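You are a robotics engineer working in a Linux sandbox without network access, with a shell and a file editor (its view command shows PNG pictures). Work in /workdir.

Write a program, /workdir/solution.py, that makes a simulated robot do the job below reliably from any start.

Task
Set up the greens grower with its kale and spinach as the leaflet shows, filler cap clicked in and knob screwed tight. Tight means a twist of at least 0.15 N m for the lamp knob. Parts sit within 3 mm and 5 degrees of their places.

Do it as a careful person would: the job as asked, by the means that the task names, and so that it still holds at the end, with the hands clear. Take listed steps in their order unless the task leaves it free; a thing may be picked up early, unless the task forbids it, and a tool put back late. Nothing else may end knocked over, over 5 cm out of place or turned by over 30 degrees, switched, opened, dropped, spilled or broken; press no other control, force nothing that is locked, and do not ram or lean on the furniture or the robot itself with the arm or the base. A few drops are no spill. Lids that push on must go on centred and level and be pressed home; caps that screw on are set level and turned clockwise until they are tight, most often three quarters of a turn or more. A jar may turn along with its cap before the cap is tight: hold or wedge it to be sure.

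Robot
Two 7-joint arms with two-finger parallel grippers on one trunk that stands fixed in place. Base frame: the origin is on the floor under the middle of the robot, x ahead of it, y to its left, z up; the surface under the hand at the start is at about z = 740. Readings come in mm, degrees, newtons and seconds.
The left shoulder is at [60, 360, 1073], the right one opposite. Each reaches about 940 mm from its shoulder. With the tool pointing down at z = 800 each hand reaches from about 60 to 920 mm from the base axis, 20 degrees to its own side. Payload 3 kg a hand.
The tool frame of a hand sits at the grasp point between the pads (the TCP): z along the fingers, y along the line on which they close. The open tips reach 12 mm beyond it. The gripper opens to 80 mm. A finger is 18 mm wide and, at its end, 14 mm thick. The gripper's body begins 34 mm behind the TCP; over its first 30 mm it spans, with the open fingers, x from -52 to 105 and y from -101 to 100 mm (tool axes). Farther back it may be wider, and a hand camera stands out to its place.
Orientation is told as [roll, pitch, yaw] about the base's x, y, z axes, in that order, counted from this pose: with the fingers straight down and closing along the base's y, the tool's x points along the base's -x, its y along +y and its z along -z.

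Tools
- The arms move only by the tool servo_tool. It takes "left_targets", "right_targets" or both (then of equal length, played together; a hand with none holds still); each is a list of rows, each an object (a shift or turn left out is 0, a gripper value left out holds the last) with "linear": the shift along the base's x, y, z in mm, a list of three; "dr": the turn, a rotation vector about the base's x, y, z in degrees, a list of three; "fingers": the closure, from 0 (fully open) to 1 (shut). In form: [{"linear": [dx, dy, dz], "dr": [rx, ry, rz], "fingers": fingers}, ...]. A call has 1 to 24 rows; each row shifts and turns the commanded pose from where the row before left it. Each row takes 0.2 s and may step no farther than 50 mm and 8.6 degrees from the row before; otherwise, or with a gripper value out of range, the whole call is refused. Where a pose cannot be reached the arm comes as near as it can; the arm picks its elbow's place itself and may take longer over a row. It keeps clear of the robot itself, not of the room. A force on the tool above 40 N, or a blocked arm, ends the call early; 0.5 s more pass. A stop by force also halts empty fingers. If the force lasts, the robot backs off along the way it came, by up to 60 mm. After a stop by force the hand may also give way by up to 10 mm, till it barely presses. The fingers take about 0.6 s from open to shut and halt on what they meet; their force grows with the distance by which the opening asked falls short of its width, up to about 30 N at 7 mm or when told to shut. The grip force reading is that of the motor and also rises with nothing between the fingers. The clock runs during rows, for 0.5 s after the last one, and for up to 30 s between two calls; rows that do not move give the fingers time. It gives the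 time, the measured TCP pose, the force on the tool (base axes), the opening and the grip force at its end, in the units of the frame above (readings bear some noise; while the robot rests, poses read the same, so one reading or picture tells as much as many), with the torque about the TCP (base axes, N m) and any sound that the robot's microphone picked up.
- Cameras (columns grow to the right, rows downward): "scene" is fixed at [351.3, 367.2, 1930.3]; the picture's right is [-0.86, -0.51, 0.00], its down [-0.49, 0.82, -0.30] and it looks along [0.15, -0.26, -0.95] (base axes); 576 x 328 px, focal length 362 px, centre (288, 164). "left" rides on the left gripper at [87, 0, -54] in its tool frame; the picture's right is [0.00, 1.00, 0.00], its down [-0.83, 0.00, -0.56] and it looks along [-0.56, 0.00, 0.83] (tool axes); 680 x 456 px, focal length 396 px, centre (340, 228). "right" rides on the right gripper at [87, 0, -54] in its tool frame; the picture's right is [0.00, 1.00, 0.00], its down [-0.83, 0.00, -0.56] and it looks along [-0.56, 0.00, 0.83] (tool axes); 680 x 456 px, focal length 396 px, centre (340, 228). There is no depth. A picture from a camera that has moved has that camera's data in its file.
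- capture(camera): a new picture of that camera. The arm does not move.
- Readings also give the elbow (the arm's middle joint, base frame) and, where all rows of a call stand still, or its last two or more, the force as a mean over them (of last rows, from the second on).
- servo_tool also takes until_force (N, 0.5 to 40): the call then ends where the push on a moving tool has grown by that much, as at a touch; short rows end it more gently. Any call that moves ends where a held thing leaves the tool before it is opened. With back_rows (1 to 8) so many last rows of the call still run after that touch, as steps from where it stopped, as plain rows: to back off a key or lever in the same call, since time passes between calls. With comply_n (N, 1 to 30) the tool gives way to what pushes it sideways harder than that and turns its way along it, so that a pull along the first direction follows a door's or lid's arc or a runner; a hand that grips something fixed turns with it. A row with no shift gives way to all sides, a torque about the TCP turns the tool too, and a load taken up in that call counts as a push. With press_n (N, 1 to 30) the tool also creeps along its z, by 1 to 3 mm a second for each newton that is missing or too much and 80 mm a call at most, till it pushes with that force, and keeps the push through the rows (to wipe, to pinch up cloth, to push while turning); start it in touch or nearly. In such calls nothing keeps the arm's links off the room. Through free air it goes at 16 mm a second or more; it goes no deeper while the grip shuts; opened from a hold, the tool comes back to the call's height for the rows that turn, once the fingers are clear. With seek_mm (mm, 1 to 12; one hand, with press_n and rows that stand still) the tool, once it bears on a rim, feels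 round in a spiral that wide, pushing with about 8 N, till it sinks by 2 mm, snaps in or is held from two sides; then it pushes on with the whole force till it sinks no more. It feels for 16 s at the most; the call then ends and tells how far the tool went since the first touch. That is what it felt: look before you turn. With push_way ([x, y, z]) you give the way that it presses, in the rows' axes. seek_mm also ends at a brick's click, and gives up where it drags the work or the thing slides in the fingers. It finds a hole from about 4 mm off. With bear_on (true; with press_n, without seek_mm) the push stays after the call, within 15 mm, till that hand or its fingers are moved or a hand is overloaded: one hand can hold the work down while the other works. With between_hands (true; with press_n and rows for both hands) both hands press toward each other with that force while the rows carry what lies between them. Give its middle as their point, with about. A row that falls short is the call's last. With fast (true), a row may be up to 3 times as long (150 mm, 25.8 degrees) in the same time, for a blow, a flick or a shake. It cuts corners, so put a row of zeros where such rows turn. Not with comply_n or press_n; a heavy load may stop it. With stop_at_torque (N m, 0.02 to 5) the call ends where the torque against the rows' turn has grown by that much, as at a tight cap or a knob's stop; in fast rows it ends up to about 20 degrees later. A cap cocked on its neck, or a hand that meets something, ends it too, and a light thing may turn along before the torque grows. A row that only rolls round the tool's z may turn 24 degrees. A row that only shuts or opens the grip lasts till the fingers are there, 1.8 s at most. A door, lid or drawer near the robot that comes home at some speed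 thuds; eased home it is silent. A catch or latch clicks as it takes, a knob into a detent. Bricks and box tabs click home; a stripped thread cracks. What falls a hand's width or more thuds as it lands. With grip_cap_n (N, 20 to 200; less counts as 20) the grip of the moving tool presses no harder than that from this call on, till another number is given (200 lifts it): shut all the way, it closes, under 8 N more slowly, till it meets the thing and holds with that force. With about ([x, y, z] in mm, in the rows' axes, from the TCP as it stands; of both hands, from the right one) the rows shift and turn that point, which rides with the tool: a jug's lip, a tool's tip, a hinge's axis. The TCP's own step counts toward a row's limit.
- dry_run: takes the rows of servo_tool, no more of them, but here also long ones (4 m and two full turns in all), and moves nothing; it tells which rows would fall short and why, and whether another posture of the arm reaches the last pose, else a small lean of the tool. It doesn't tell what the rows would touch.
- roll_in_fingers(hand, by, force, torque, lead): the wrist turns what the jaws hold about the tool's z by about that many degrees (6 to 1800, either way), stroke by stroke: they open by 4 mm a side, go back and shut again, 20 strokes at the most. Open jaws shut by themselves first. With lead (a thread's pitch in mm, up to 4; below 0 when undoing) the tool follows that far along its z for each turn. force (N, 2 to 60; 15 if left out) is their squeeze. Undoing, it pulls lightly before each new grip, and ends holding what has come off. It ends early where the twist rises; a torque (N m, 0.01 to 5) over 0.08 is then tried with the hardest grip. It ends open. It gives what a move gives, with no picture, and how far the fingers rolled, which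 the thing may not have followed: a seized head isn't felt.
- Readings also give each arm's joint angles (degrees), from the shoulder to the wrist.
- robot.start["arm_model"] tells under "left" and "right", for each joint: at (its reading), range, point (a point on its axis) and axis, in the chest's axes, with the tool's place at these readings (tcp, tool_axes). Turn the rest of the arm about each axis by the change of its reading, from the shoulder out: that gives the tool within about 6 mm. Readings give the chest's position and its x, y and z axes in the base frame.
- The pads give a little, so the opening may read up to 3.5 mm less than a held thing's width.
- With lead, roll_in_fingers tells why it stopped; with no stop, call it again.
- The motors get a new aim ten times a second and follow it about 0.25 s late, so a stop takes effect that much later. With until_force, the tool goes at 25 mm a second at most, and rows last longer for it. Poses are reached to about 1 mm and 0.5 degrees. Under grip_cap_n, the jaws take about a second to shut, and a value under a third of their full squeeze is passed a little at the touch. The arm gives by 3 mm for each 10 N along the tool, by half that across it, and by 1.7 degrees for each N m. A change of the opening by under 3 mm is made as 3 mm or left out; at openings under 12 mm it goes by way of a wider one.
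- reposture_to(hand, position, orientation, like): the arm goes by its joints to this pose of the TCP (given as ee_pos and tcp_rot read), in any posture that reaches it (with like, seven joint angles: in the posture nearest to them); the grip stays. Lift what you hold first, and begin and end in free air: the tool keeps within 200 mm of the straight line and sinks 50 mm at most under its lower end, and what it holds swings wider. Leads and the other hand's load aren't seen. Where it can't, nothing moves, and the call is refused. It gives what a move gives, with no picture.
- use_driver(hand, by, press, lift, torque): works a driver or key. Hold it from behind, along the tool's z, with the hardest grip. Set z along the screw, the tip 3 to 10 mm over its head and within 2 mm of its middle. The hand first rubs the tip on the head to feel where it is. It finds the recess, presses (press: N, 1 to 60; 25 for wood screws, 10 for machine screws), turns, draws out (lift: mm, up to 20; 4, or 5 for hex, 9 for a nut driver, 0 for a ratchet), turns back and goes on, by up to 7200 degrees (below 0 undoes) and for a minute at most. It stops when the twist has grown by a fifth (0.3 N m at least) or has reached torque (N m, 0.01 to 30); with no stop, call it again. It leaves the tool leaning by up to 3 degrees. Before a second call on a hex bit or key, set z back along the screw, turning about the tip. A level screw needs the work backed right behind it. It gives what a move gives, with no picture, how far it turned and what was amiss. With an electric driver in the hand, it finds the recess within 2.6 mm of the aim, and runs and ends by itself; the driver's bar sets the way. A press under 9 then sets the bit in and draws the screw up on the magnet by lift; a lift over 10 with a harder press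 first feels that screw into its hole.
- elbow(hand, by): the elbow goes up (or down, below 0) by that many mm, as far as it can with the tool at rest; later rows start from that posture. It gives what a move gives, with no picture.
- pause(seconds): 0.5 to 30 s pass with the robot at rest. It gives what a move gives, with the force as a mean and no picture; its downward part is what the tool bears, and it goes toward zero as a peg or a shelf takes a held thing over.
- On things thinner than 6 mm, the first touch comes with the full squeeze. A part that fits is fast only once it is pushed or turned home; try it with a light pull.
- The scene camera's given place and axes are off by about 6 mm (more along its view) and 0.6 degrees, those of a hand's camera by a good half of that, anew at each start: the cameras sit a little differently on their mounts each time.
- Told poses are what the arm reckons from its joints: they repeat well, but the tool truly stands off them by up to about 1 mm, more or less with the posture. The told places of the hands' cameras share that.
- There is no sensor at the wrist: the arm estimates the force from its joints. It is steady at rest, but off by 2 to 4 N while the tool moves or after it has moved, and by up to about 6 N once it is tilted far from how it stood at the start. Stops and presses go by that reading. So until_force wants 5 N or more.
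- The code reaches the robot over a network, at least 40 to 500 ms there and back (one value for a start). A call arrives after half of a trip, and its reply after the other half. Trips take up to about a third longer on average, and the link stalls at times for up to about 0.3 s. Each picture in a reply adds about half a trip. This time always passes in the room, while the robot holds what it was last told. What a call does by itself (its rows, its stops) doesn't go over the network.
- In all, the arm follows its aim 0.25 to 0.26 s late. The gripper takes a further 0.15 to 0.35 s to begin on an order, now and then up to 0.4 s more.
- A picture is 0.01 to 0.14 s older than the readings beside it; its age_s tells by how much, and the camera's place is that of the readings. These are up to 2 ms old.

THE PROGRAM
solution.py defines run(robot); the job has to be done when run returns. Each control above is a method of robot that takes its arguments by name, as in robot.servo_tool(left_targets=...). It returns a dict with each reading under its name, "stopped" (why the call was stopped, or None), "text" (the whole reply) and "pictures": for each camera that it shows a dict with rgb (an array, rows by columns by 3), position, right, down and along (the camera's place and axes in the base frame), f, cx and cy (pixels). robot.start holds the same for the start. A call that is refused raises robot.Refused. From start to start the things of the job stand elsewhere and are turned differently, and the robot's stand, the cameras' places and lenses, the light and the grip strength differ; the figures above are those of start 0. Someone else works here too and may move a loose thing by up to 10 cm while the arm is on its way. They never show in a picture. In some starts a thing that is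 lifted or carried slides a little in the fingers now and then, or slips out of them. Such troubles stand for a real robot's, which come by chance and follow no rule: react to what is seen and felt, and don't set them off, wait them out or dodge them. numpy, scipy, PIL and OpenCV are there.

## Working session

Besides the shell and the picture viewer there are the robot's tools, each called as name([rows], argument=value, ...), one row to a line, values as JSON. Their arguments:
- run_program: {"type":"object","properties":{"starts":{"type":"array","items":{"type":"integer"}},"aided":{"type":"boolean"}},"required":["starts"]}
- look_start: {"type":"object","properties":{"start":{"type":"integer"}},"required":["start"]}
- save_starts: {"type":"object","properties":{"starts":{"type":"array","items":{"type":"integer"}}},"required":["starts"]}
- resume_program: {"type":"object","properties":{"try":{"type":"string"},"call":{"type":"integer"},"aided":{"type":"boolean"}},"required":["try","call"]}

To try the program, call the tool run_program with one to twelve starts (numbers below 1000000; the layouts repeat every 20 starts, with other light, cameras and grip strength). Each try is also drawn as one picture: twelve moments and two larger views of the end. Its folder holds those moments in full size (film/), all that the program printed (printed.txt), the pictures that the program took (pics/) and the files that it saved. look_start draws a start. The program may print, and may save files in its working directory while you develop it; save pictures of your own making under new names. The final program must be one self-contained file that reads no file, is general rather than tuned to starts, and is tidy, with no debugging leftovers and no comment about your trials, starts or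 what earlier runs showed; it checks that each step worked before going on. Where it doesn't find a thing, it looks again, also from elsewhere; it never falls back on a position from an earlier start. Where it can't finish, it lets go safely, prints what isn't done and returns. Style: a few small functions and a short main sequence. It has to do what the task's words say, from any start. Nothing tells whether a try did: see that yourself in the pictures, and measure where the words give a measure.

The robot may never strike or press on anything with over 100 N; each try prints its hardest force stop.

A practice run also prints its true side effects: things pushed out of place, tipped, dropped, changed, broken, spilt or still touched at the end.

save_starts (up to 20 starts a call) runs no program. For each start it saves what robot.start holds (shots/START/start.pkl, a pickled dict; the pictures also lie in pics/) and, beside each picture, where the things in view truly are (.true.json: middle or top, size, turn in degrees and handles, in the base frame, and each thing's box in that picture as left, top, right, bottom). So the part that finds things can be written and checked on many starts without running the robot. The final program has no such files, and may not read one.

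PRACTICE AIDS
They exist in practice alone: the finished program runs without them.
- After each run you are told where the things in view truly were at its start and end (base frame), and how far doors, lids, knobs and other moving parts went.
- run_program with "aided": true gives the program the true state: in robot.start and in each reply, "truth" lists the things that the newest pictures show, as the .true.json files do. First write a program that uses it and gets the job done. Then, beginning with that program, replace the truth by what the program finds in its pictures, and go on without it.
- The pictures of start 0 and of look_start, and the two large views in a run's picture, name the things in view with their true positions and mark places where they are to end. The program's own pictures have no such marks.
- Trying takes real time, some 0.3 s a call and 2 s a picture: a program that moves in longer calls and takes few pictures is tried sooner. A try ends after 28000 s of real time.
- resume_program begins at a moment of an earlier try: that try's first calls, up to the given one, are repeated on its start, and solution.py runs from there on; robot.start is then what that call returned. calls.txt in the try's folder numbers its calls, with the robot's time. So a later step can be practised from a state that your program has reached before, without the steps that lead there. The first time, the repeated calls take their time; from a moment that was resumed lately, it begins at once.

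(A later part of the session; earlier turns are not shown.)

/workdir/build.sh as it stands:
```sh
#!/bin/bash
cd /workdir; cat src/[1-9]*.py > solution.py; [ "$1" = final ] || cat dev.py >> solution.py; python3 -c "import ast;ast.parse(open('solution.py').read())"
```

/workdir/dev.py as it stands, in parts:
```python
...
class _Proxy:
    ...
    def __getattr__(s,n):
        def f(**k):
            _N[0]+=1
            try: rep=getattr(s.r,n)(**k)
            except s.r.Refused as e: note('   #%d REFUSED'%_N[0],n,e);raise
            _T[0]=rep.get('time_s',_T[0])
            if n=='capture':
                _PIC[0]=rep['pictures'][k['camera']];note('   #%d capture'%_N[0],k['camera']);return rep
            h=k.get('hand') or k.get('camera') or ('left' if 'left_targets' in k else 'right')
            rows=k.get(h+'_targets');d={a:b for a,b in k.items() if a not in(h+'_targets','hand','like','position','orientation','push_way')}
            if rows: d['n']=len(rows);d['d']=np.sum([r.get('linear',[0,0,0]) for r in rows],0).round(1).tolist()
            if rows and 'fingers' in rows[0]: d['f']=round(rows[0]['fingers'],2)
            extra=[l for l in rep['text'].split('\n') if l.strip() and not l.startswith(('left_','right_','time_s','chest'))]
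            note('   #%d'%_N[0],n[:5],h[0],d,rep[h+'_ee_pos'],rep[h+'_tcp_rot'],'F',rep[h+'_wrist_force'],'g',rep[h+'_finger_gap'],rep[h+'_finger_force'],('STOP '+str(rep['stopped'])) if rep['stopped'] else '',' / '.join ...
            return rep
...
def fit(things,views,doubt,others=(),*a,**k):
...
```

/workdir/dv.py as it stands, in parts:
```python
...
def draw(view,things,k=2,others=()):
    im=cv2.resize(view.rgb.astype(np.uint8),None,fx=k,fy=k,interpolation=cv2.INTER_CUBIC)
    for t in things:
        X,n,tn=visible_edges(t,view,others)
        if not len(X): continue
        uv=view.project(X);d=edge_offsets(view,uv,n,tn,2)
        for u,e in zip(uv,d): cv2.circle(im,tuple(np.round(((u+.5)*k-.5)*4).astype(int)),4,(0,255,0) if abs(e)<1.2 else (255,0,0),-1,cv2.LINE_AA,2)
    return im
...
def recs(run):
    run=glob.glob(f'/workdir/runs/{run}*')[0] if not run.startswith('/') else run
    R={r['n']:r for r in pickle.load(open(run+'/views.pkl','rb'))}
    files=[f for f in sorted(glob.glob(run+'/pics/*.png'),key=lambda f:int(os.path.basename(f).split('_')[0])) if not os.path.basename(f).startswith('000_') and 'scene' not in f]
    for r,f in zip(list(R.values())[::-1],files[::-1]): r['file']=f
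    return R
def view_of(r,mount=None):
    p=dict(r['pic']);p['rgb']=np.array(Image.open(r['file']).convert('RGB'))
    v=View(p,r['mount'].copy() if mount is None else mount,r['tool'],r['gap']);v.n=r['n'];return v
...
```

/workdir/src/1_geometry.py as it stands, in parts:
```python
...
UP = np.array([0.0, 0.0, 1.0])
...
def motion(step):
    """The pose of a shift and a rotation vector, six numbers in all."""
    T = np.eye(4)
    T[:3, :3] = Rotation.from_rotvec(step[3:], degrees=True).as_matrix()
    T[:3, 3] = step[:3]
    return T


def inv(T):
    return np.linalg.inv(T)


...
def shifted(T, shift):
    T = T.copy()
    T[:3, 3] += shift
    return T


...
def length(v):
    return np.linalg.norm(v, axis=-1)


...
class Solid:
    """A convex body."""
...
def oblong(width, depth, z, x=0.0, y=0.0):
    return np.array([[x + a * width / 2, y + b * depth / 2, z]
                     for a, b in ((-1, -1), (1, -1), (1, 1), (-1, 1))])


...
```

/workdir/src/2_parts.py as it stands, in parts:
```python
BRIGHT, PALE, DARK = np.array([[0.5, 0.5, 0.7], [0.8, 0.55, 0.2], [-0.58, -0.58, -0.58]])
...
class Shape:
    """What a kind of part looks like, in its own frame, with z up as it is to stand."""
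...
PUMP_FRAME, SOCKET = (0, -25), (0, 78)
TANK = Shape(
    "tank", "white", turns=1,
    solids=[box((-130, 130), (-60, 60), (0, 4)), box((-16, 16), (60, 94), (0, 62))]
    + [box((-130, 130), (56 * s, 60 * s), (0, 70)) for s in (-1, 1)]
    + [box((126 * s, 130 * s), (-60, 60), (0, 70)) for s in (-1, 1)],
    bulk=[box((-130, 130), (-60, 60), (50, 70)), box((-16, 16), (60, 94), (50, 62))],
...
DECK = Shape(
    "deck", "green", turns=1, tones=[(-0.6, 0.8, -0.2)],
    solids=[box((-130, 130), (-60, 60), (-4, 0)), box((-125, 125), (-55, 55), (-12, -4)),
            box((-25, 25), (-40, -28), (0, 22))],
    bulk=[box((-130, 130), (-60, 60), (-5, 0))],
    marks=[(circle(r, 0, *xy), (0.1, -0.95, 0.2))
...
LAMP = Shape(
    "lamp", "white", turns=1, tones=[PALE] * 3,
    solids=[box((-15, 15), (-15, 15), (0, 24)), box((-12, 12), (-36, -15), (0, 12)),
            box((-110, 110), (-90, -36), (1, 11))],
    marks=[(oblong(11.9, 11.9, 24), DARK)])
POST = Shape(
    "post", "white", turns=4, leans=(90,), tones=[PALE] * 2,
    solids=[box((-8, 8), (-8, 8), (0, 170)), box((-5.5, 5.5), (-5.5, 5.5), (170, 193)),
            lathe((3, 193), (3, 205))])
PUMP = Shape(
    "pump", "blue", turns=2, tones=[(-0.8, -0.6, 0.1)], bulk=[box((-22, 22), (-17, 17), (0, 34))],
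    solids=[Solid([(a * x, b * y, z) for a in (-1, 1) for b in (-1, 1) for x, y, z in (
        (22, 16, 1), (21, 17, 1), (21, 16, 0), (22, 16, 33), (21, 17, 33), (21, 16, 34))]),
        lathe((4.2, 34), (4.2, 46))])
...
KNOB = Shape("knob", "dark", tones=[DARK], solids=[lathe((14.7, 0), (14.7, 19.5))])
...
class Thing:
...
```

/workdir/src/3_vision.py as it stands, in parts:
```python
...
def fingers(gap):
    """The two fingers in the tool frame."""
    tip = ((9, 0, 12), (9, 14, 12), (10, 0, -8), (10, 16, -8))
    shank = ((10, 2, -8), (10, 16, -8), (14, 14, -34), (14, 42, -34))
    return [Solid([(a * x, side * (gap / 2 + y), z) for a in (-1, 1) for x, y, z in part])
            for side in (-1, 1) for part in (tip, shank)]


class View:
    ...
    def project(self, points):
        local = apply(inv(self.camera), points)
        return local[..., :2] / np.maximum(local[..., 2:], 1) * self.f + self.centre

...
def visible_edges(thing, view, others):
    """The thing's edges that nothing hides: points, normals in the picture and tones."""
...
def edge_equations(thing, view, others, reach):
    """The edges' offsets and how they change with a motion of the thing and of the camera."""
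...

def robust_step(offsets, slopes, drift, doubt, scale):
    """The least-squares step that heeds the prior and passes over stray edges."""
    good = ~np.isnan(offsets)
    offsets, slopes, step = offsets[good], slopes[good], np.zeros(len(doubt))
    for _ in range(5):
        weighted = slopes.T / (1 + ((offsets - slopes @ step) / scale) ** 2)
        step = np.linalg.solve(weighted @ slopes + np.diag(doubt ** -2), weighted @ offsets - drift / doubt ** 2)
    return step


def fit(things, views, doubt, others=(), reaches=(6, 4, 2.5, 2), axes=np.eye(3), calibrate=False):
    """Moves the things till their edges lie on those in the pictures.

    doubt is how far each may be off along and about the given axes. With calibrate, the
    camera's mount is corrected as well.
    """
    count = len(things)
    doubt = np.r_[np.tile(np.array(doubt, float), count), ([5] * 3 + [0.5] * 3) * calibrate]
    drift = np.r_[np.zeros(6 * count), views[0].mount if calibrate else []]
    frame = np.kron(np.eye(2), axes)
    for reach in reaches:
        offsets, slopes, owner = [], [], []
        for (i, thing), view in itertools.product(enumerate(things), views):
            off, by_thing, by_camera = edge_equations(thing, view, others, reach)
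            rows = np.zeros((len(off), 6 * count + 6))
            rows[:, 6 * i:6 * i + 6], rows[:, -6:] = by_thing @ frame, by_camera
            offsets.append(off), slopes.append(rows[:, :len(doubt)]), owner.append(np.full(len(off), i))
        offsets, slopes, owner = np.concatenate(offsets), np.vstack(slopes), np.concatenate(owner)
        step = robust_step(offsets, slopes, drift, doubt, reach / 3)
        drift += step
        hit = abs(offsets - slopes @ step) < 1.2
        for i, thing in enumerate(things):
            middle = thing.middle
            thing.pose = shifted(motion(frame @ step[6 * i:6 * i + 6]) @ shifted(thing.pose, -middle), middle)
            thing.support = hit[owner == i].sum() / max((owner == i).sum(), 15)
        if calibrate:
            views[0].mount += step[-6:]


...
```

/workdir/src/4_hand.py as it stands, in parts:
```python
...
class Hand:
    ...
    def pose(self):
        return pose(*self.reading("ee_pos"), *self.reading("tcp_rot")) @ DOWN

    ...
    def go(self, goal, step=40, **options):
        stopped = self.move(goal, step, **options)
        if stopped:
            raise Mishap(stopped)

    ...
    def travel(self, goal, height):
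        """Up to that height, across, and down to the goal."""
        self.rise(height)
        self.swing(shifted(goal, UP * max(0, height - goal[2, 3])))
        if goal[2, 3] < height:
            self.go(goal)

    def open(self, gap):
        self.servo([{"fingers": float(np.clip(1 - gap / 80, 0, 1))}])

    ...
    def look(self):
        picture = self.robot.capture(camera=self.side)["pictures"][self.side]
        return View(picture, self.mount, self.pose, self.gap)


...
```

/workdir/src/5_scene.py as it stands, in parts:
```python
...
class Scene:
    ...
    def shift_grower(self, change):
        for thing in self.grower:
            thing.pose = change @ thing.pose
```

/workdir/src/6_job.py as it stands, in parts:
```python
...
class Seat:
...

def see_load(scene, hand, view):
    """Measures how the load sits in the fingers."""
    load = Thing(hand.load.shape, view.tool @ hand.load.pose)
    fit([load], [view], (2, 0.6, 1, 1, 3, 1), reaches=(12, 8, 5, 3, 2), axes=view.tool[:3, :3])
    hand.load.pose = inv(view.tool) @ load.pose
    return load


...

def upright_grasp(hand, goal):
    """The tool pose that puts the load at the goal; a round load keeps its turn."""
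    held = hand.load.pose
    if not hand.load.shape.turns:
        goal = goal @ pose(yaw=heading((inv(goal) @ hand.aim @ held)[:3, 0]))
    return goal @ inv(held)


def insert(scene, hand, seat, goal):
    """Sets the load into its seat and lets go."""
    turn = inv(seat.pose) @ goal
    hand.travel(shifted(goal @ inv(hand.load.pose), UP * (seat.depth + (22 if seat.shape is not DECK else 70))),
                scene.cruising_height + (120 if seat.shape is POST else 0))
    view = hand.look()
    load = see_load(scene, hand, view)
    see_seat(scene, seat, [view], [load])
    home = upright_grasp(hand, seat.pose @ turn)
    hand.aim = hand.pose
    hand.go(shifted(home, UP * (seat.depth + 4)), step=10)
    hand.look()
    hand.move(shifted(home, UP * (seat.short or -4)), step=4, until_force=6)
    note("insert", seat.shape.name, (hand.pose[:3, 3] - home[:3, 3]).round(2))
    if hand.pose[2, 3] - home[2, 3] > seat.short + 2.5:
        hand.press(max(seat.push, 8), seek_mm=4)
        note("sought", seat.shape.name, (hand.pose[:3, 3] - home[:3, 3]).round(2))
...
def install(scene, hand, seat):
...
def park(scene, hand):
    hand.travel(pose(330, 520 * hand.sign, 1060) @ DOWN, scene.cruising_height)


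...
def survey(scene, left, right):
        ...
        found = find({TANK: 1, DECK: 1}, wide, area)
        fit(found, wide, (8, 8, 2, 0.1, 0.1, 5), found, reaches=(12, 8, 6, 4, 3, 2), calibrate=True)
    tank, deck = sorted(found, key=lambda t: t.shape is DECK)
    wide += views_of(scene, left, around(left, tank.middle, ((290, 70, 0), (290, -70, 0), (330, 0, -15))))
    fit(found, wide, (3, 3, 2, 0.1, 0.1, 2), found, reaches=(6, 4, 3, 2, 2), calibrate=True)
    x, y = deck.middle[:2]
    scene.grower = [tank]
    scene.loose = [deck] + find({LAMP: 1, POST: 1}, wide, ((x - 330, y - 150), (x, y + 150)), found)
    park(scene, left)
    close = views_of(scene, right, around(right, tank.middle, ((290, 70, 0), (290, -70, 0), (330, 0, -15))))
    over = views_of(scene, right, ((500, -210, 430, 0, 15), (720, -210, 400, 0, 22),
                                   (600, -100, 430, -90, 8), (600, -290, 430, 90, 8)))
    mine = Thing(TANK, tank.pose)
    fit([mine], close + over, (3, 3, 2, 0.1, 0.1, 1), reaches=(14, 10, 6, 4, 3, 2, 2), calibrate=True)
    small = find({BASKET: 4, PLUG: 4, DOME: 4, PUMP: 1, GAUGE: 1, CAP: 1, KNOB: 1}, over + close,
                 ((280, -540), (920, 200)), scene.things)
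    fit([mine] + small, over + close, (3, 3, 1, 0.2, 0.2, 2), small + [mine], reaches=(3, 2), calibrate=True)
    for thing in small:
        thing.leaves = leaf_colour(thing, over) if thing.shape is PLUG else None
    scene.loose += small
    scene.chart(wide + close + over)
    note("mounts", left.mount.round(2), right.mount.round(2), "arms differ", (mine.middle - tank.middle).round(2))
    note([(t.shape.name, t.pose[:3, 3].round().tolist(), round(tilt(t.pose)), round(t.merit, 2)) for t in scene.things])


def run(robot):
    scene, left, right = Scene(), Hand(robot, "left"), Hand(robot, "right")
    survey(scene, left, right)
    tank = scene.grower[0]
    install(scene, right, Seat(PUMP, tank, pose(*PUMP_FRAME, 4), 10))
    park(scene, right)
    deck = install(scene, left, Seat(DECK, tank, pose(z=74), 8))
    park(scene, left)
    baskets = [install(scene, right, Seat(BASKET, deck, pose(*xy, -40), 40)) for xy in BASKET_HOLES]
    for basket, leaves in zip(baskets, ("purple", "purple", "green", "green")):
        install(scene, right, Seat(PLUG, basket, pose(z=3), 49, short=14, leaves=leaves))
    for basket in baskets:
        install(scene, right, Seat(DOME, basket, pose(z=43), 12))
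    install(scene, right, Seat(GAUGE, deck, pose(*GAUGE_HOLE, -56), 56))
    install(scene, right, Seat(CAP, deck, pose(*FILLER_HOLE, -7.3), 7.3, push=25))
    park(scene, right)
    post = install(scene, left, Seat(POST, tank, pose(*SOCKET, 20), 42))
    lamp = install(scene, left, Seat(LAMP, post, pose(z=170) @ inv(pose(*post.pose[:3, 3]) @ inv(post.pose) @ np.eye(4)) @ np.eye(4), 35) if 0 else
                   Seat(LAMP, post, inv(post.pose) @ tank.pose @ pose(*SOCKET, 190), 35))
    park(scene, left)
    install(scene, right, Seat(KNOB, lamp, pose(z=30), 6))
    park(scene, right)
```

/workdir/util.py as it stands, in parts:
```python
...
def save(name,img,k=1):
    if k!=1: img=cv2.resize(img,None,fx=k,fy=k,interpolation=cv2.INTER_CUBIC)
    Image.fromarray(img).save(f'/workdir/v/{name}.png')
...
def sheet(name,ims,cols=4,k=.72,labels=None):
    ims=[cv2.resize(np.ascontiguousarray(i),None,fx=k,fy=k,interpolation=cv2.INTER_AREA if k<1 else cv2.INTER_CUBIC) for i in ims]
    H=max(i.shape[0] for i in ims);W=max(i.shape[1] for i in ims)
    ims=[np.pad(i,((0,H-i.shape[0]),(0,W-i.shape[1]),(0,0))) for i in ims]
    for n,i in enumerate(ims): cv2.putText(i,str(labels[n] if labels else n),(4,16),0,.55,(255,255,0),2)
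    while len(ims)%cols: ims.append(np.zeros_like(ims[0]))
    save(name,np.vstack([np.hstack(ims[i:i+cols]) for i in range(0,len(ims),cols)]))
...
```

View /workdir/v/a.png

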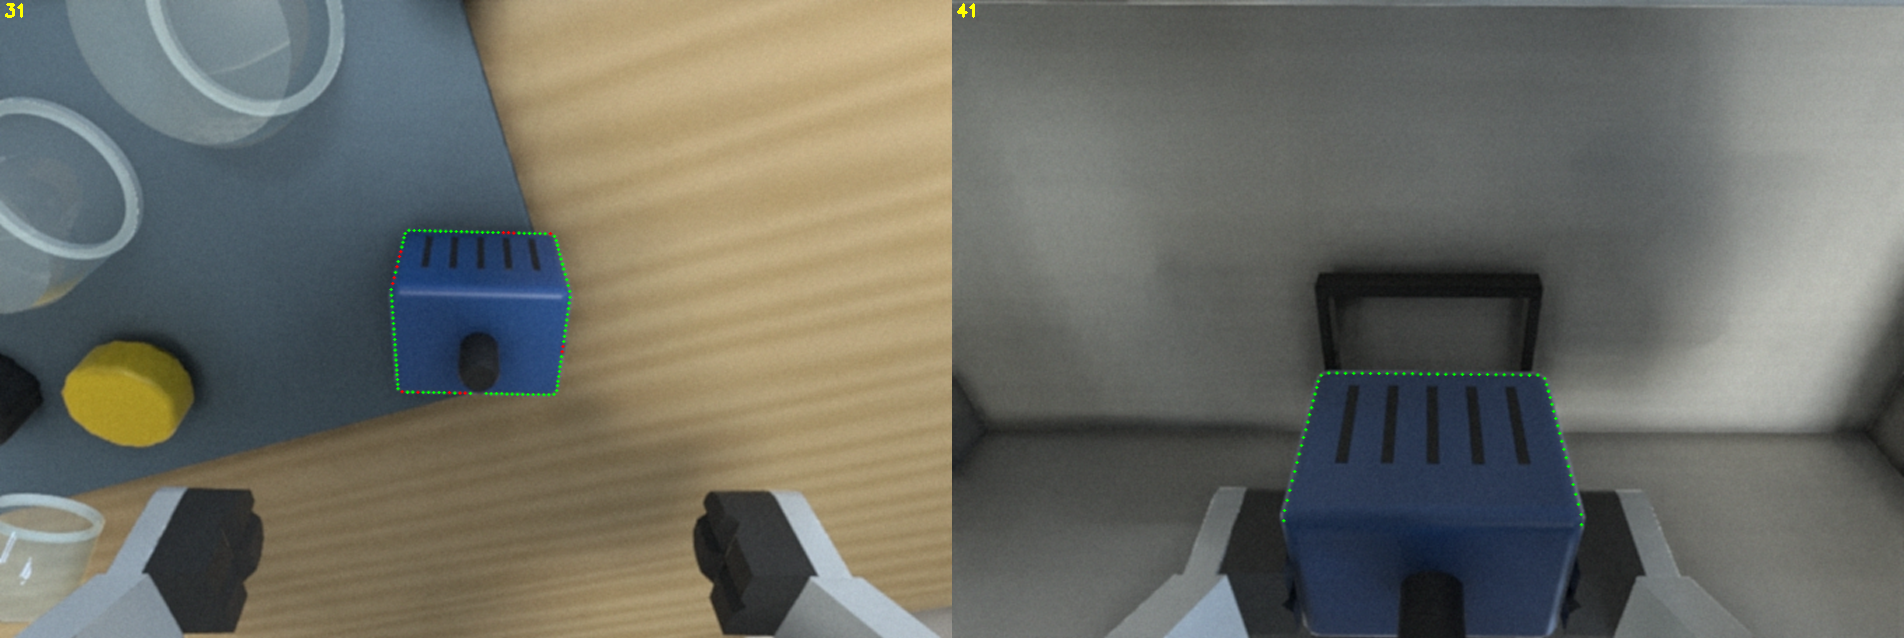

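```bash
cd /workdir; cat >> dv.py <<'E'
def measure(make,p0,poses,viewsets,doubt,pdoubt=1.,others=None,reaches=(5,3,2,2),W=30):
    """Fits shape parameters; poses[i] is seen in viewsets[i]."""
    p=np.array(p0,float);poses=[T.copy() for T in poses];n=len(poses);m=len(p)
    dd=np.r_[np.tile(doubt,n),np.broadcast_to(pdoubt,m)].astype(float);drift=np.zeros(len(dd))
    for reach in reaches:
        sh=make(*p);alt=[make(*(p+.05*np.eye(m)[j])) for j in range(m)];O=[];S=[]
        for i,(T,V) in enumerate(zip(poses,viewsets)):
            for v in V:
                oth=others[i] if others else ()
                t=Thing(sh,T);off,bt,bc=edge_equations(t,v,oth,reach)
                if not len(off): continue
                X,N,_=visible_edges(t,v,oth);uv=v.project(X);rows=np.zeros((len(off),len(dd)));rows[:,6*i:6*i+6]=bt
                for j,a in enumerate(alt):
                    X2,N2,_=visible_edges(Thing(a,T),v,oth)
                    if not len(X2): continue
                    u2=v.project(X2);k=(length(uv[:,None]-u2[None])+20*length(N[:,None]-N2[None])).argmin(1)
                    g=((u2[k]-uv)*N).sum(1)/.05;g[(length(u2[k]-uv)>2)|(abs(g)>12)]=0;rows[:,6*n+j]=g
                O.append(off);S.append(rows)
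        O=np.concatenate(O);S=np.vstack(S);good=~np.isnan(O);O=O[good];S=S[good];step=np.zeros(len(dd))
        for _ in range(6):
            Wt=.2*S.T/(1+((O-S@step)/(reach/3))**2);step=np.linalg.solve(Wt@S+np.diag(dd**-2),Wt@O-drift/dd**2)
        drift+=step;p+=step[6*n:]
        for i in range(n):
            c=Thing(sh,poses[i]).middle;poses[i]=shifted(motion(step[6*i:6*i+6])@shifted(poses[i],-c),c)
    print('params',p.round(2),'med res %.2f'%np.median(abs(O-S@step)),len(O));return p,poses
E
cat > m5.py <<'E'
from dv import *
R=recs('009');mt=R[41]['mount'];V={n:view_of(r,mt) for n,r in R.items() if r['side']=='right'}
T=R[41]['fits'][1]['before']
def tank(w,d,w2,d2,z,y): return Shape('tank','white',solids=TANK.solids,marks=TANK.marks+[(oblong(w,d,z,0,y),DARK),(oblong(w2,d2,z,0,y),-DARK)])
vs=[V[n] for n in (18,20,22,41)]
pump=Thing(PUMP,R[41]['fits'][0]['after'])
p,P=measure(tank,[52,42,46,36,10,-25],[T],[vs[:3]],[2,2,2,.1,.1,1],3,reaches=(6,5,4,3,2,2))
print(P[0][:3,3],T[:3,3])
sheet('a',[draw(v,[Thing(tank(*p),P[0])],2,[pump] if v.n==41 else []) for v in vs],2,.7)
E
python3 m5.py
```

```text
params [ 54.26  43.97  43.6   32.87  11.59 -24.42] med res 0.29 1323
[568.8091512   98.75675219 738.88250791] [568.91227621  98.09022177 738.55903894]
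```

View /workdir/v/a.png

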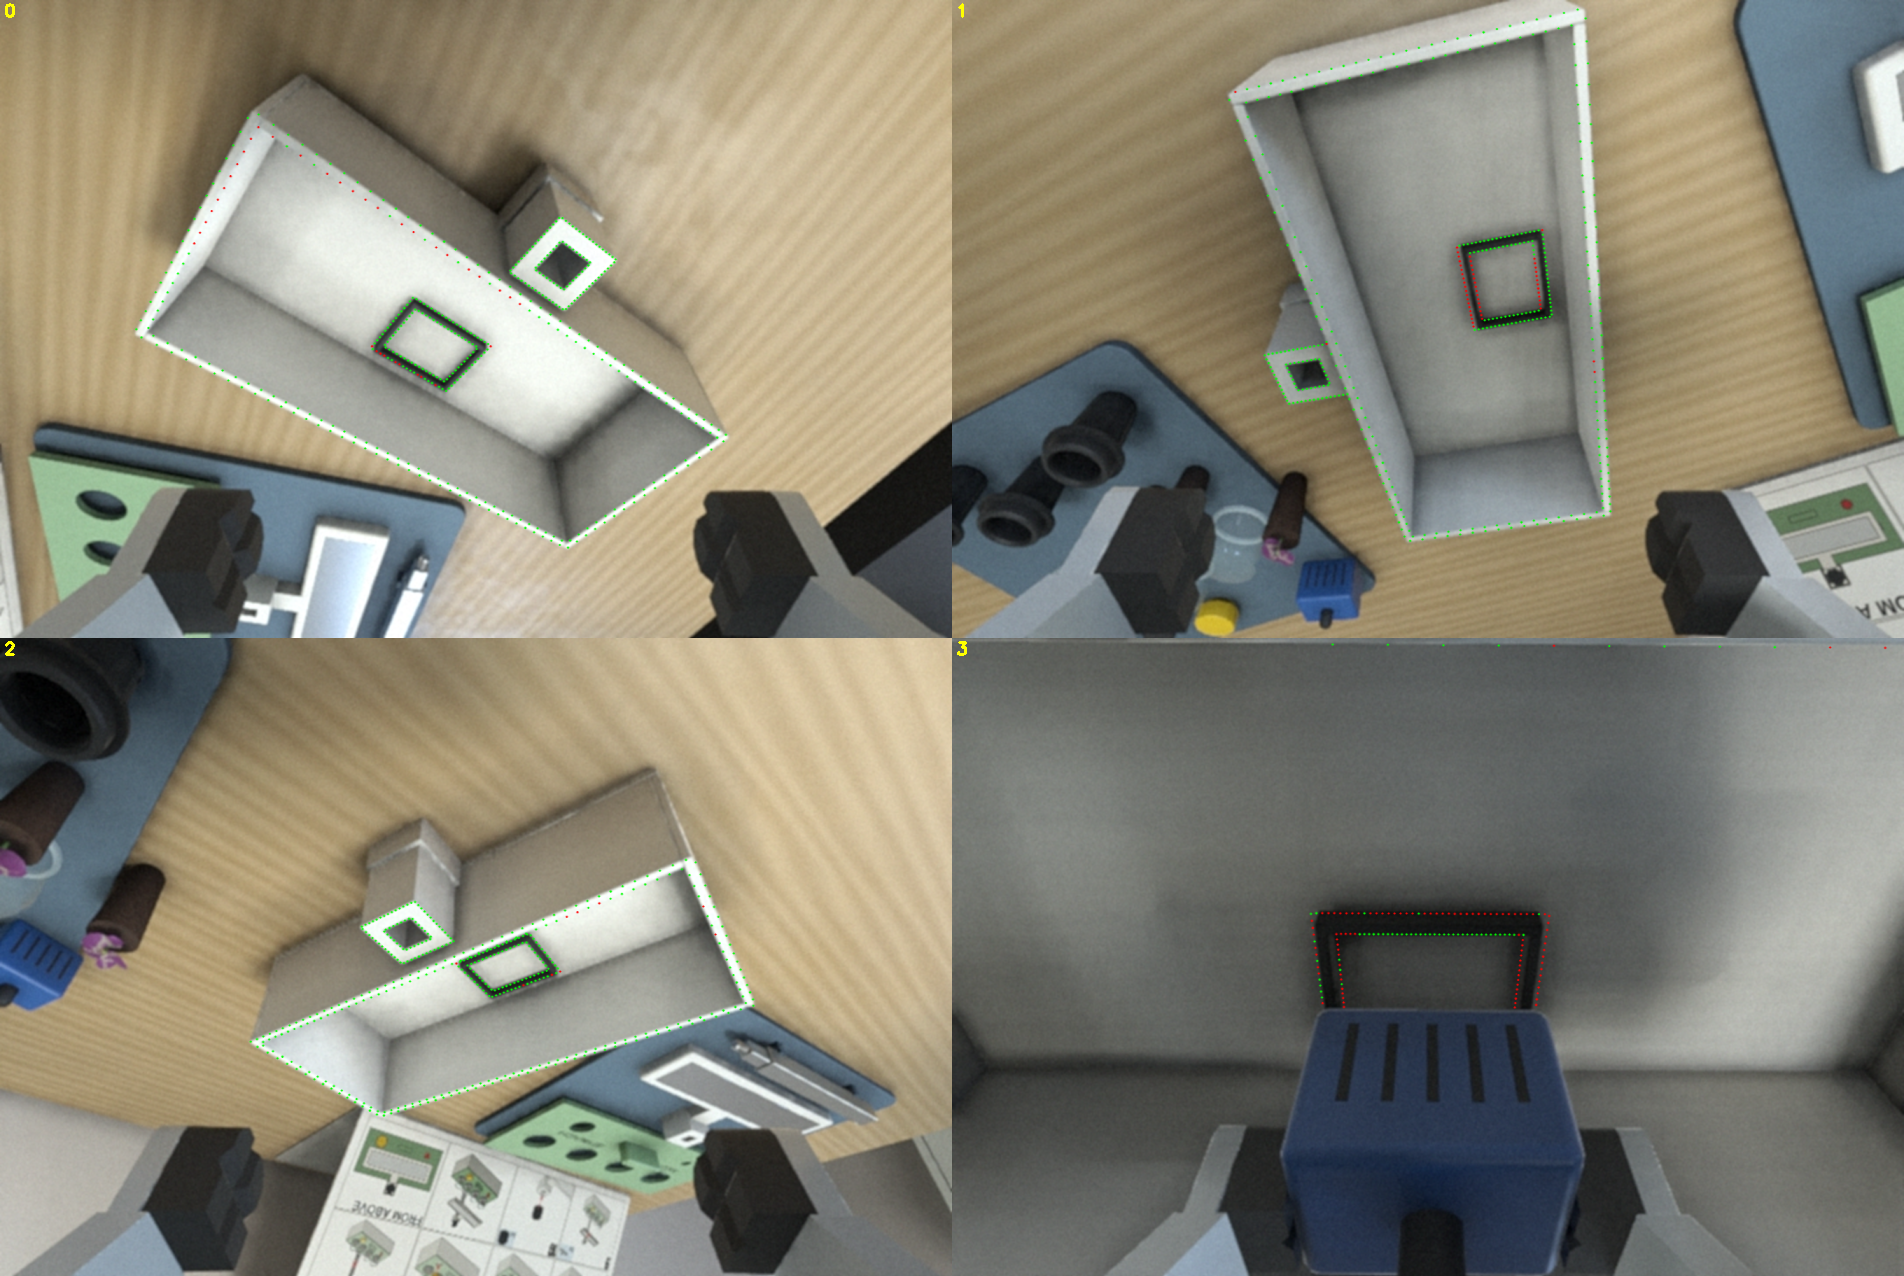

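```bash
cd /workdir; cat > m5.py <<'E'
from dv import *
def pump(a,b,h,c):
    return Shape('pump','blue',tones=PUMP.tones,solids=[Solid([(s*x,t*y,z) for s in(-1,1) for t in(-1,1) for x,y,z in((a,b-c,c),(a-c,b,c),(a-c,b-c,0),(a,b-c,h-c),(a-c,b,h-c),(a-c,b-c,h))]),PUMP.solids[1]])
R=recs('009');mt=R[41]['mount'];V={n:view_of(r,mt) for n,r in R.items() if r['side']=='right'}
T=R[31]['fits'][0]['before'].copy();T[2,3]=747
H=R[41]['fits'][0]['after']
for vs in ([[V[n] for n in (20,26,28,31)]],):
    p,P=measure(pump,[22,17,34,1],[T],vs,[2,2,.3,.1,.1,1],[.05,.05,.05,2],reaches=(6,5,4,3,2,2));print(P[0][:3,3])
    p,P=measure(pump,[22,17,34,1],[T],vs,[2,2,.3,.1,.1,1],[1,1,1,2],reaches=(6,5,4,3,2,2));print(P[0][:3,3])
for c in (1,1.5,2,2.5):
    t=Thing(pump(22,17,34,c),H.copy());fit([t],[V[41]],(3,3,3,.5,.5,1));print(c,(inv(V[41].tool)@t.pose)[:3,3].round(2),t.support)
    t=Thing(pump(22,17,34,c),T.copy());fit([t],[V[31]],(3,3,3,.1,.1,1));print('  ',t.pose[:3,3].round(2),t.support)
im=V[41].rgb[250:456,210:470].astype(np.uint8);save('a',im,4)
E
python3 m5.py
```

```text
params [21.98 17.   34.    2.69] med res 0.35 228
[ 761.32638267 -114.88568716  746.91566684]
params [21.45 16.59 33.77  1.85] med res 0.23 230
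[ 761.30779373 -114.64094331  746.98559855]
1 [-1.04  0.96 33.25] 0.9846153846153847
   [ 764.13 -115.61  742.26] 0.8898305084745762
1.5 [-0.43  0.95 33.04] 1.0
   [ 763.54 -115.4   743.28] 0.9137931034482759
2 [ 0.16  0.96 32.88] 1.0
   [ 762.95 -115.2   744.3 ] 0.9130434782608695
2.5 [ 0.74  1.   32.7 ] 0.9242424242424242
   [ 762.41 -114.98  745.21] 0.8347826086956521
```

View /workdir/v/a.png

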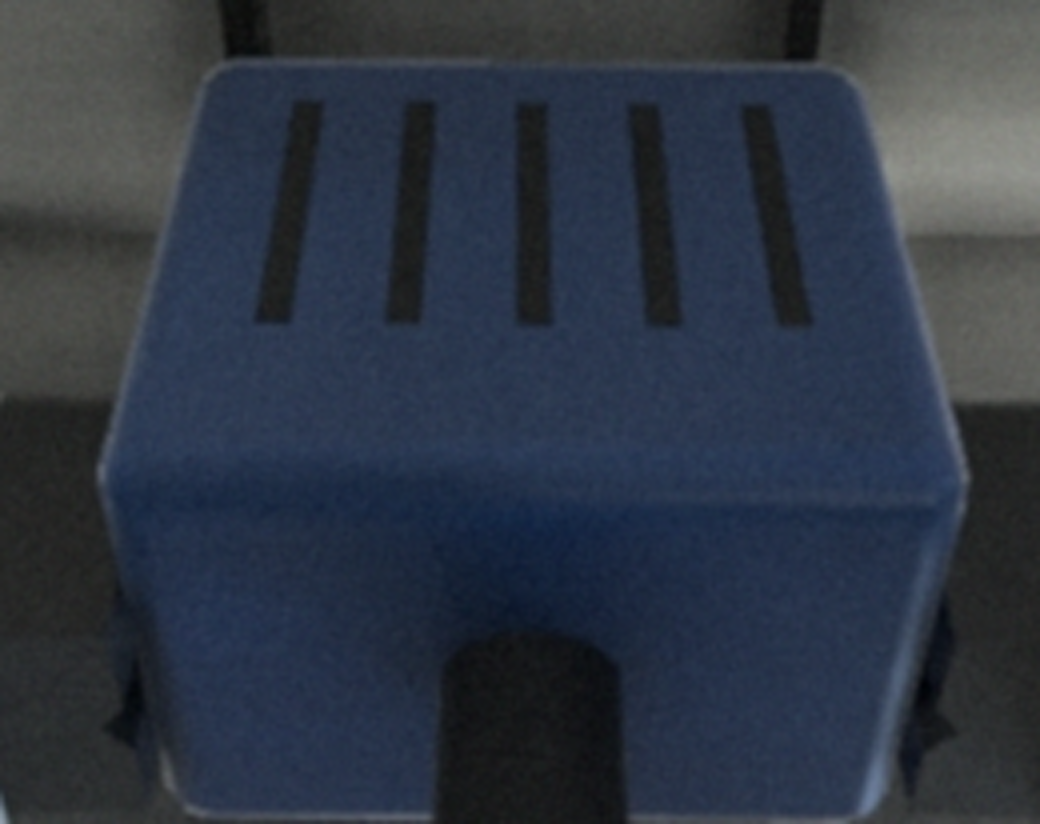

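```bash
cd /workdir; python3 - <<'E'
s=open('src/2_parts.py').read()
s=s.replace("(22, 16, 1), (21, 17, 1), (21, 16, 0), (22, 16, 33), (21, 17, 33), (21, 16, 34))]),","(21.5, 14.8, 2), (19.7, 16.6, 2), (19.7, 14.8, 0), (21.5, 14.8, 32), (19.7, 16.6, 32), (19.7, 14.8, 34))]),")
open('src/2_parts.py','w').write(s)
s=open('src/3_vision.py').read()
s=s.replace('''def robust_step(offsets, slopes, drift, doubt, scale):
    """The least-squares step that heeds the prior and passes over stray edges."""
    good = ~np.isnan(offsets)
    offsets, slopes, step = offsets[good], slopes[good], np.zeros(len(doubt))
    for _ in range(5):
        weighted = slopes.T / (1 + ((offsets - slopes @ step) / scale) ** 2)''','''def robust_step(offsets, slopes, weights, drift, doubt, scale):
    """The least-squares step that heeds the prior and passes over stray edges."""
    good = ~np.isnan(offsets)
    offsets, slopes, step = offsets[good], slopes[good], np.zeros(len(doubt))
    for _ in range(5):
        weighted = slopes.T * weights[good] / (1 + ((offsets - slopes @ step) / scale) ** 2)''')
s=s.replace('''        offsets, slopes, owner = np.concatenate(offsets), np.vstack(slopes), np.concatenate(owner)
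        step = robust_step(offsets, slopes, drift, doubt, reach / 3)''','''        weights = np.concatenate([np.full(len(off), 12 / (len(off) + 20)) for off in offsets])
        offsets, slopes, owner = np.concatenate(offsets), np.vstack(slopes), np.concatenate(owner)
        step = robust_step(offsets, slopes, weights, drift, doubt, reach / 3)''')
open('src/3_vision.py','w').write(s)
s=open('src/6_job.py').read()
a=s.index('def see_load');b=s.index('def upright_grasp')
s=s[:a]+'''def see_load(hand, view):
    """Measures how the load sits in the fingers."""
    load = Thing(hand.load.shape, view.tool @ hand.load.pose)
    fit([load], [view], (2, 1, 0.7, 0.7, 3, 1), reaches=(12, 8, 5, 3, 2), axes=view.tool[:3, :3])
    hand.load.pose = inv(view.tool) @ load.pose
    return load


def see_grower(scene, view, load, doubt):
    """Measures the deck, or the tank while it is open, and moves the whole grower to suit."""
    base = next((t for t in scene.grower if t.shape is DECK), scene.grower[0])
    seen = Thing(base.shape, base.pose)
    fit([seen], [view], (doubt, doubt, 0.7, 0.1, 0.1, doubt / 2),
        [t for t in scene.grower if t is not base and t.shape is not TANK] + [load], reaches=(12, 8, 5, 3, 2))
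    if seen.support > 0.5:
        scene.shift_grower(seen.pose @ inv(base.pose))
    return seen.support > 0.5


'''+s[b:]
a=s.index('    hand.travel(shifted(goal @ inv(hand.load.pose), UP * (seat.depth');b=s.index('    home = upright_grasp')
s=s[:a]+'''    over = goal @ inv(hand.load.pose)
    hand.travel(shifted(over, UP * (seat.depth + 100)), scene.cruising_height + (120 if seat.shape is POST else 0))
    view = hand.look()
    see_grower(scene, view, see_load(hand, view), 3)
    hand.go(shifted(upright_grasp(hand, seat.pose @ turn), UP * (seat.depth + 20)))
    view = hand.look()
    see_grower(scene, view, see_load(hand, view), 1)
'''+s[b:]
a=s.index('    lamp = install');b=s.index('    park(scene, left)\n    install(scene, right, Seat(KNOB')
s=s[:a]+'    lamp = install(scene, left, Seat(LAMP, post, inv(post.pose) @ tank.pose @ pose(*SOCKET, 190), 35))\n'+s[b:]
s=s.replace("round(t.merit, 2))","round(float(t.merit), 2))")
open('src/6_job.py','w').write(s)
s=open('dev.py').read()
s=s.replace("'time_s','chest'))","'time_s','chest','left joints','right joints'))")
open('dev.py','w').write(s)
E
./build.sh
cat > lg.sh <<'E'
#!/bin/bash
# usage: lg.sh run from to
f=$(ls -d /workdir/runs/$1*|head -1)/log.txt
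awk -v a=${2:-0} -v b=${3:-99999} '{if($2~/^#/){n=substr($2,2)+0}; if(n>=a&&n<=b)print}' $f | grep -v capture | sed "s/'grip_cap_n'/cap/;s/'until_force'/until/;s/'//g;s/, /,/g;s/  */ /g;s/: /:/g" | cut -c1-${4:-260}
E
chmod +x lg.sh
```

```text
(no output)
```

run_program(starts=[0])

```text
start 0: the program ran to its end; ended at 331 s after 257 calls; force stops 0; side effects: none; picture: runs/010_start0/film.png
truly, at the start (base frame, mm): grower tank middle [565.0, 81.0, 775.0], turned 164.0 degrees; water pump middle [762.0, -115.0, 771.0], turned -111.0 degrees; planting deck middle [722.0, 420.0, 765.0], turned -85.0 degrees; net basket middle [543.0, -132.0, 774.0], turned -90.0 degrees; kale plug middle [662.0, -82.0, 765.0], turned 172.0 degrees; clear dome middle [678.0, -142.0, 767.0], turned -127.0 degrees; net basket middle [564.0, -215.0, 774.0], turned 15.0 degrees; kale plug middle [617.0, -132.0, 773.0], turned -90.0 degrees; clear dome middle [696.0, -213.0, 767.0], turned -76.0 degrees; net basket middle [543.0, -276.0, 774.0], turned -90.0 degrees; spinach plug middle [713.0, -364.0, 773.0], turned 5.0 degrees; clear dome middle [674.0, -311.0, 767.0], turned 98.0 degrees; net basket middle [349.0, -187.0, 766.0], turned -85.0 degrees; spinach plug middle [620.0, -171.0, 773.0], turned -93.0 degrees; clear dome middle [818.0, -327.0, 764.0], turned -176.0 degrees; water gauge middle [763.0, -348.0, 784.0], turned -90.0 degrees
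truly, at the end (base frame, mm): grower tank middle [563.0, 79.0, 775.0], turned 163.0 degrees; planting deck middle [568.0, 96.0, 820.0], turned 163.0 degrees; net basket middle [533.0, 87.0, 801.0], turned -77.0 degrees; kale plug middle [648.0, 51.0, 804.0], turned -172.0 degrees; clear dome middle [678.0, -142.0, 767.0], turned -127.0 degrees; net basket middle [591.0, 69.0, 801.0], turned 37.0 degrees; kale plug middle [591.0, 68.0, 804.0], turned -119.0 degrees; clear dome middle [696.0, -213.0, 767.0], turned -76.0 degrees; net basket middle [648.0, 52.0, 801.0], turned -72.0 degrees; spinach plug middle [533.0, 87.0, 804.0], turned 50.0 degrees; clear dome middle [628.0, -226.0, 767.0], turned 101.0 degrees; net basket middle [476.0, 105.0, 801.0], turned -81.0 degrees; spinach plug middle [475.0, 104.0, 804.0], turned -70.0 degrees; clear dome middle [818.0, -327.0, 764.0], turned -176.0 degrees; water gauge middle [763.0, -348.0, 784.0], turned -90.0 degrees; lamp post middle [510.0, 405.0, 763.0], turned 34.0 degrees
EXC Mishap('the dome is not where it was')
```

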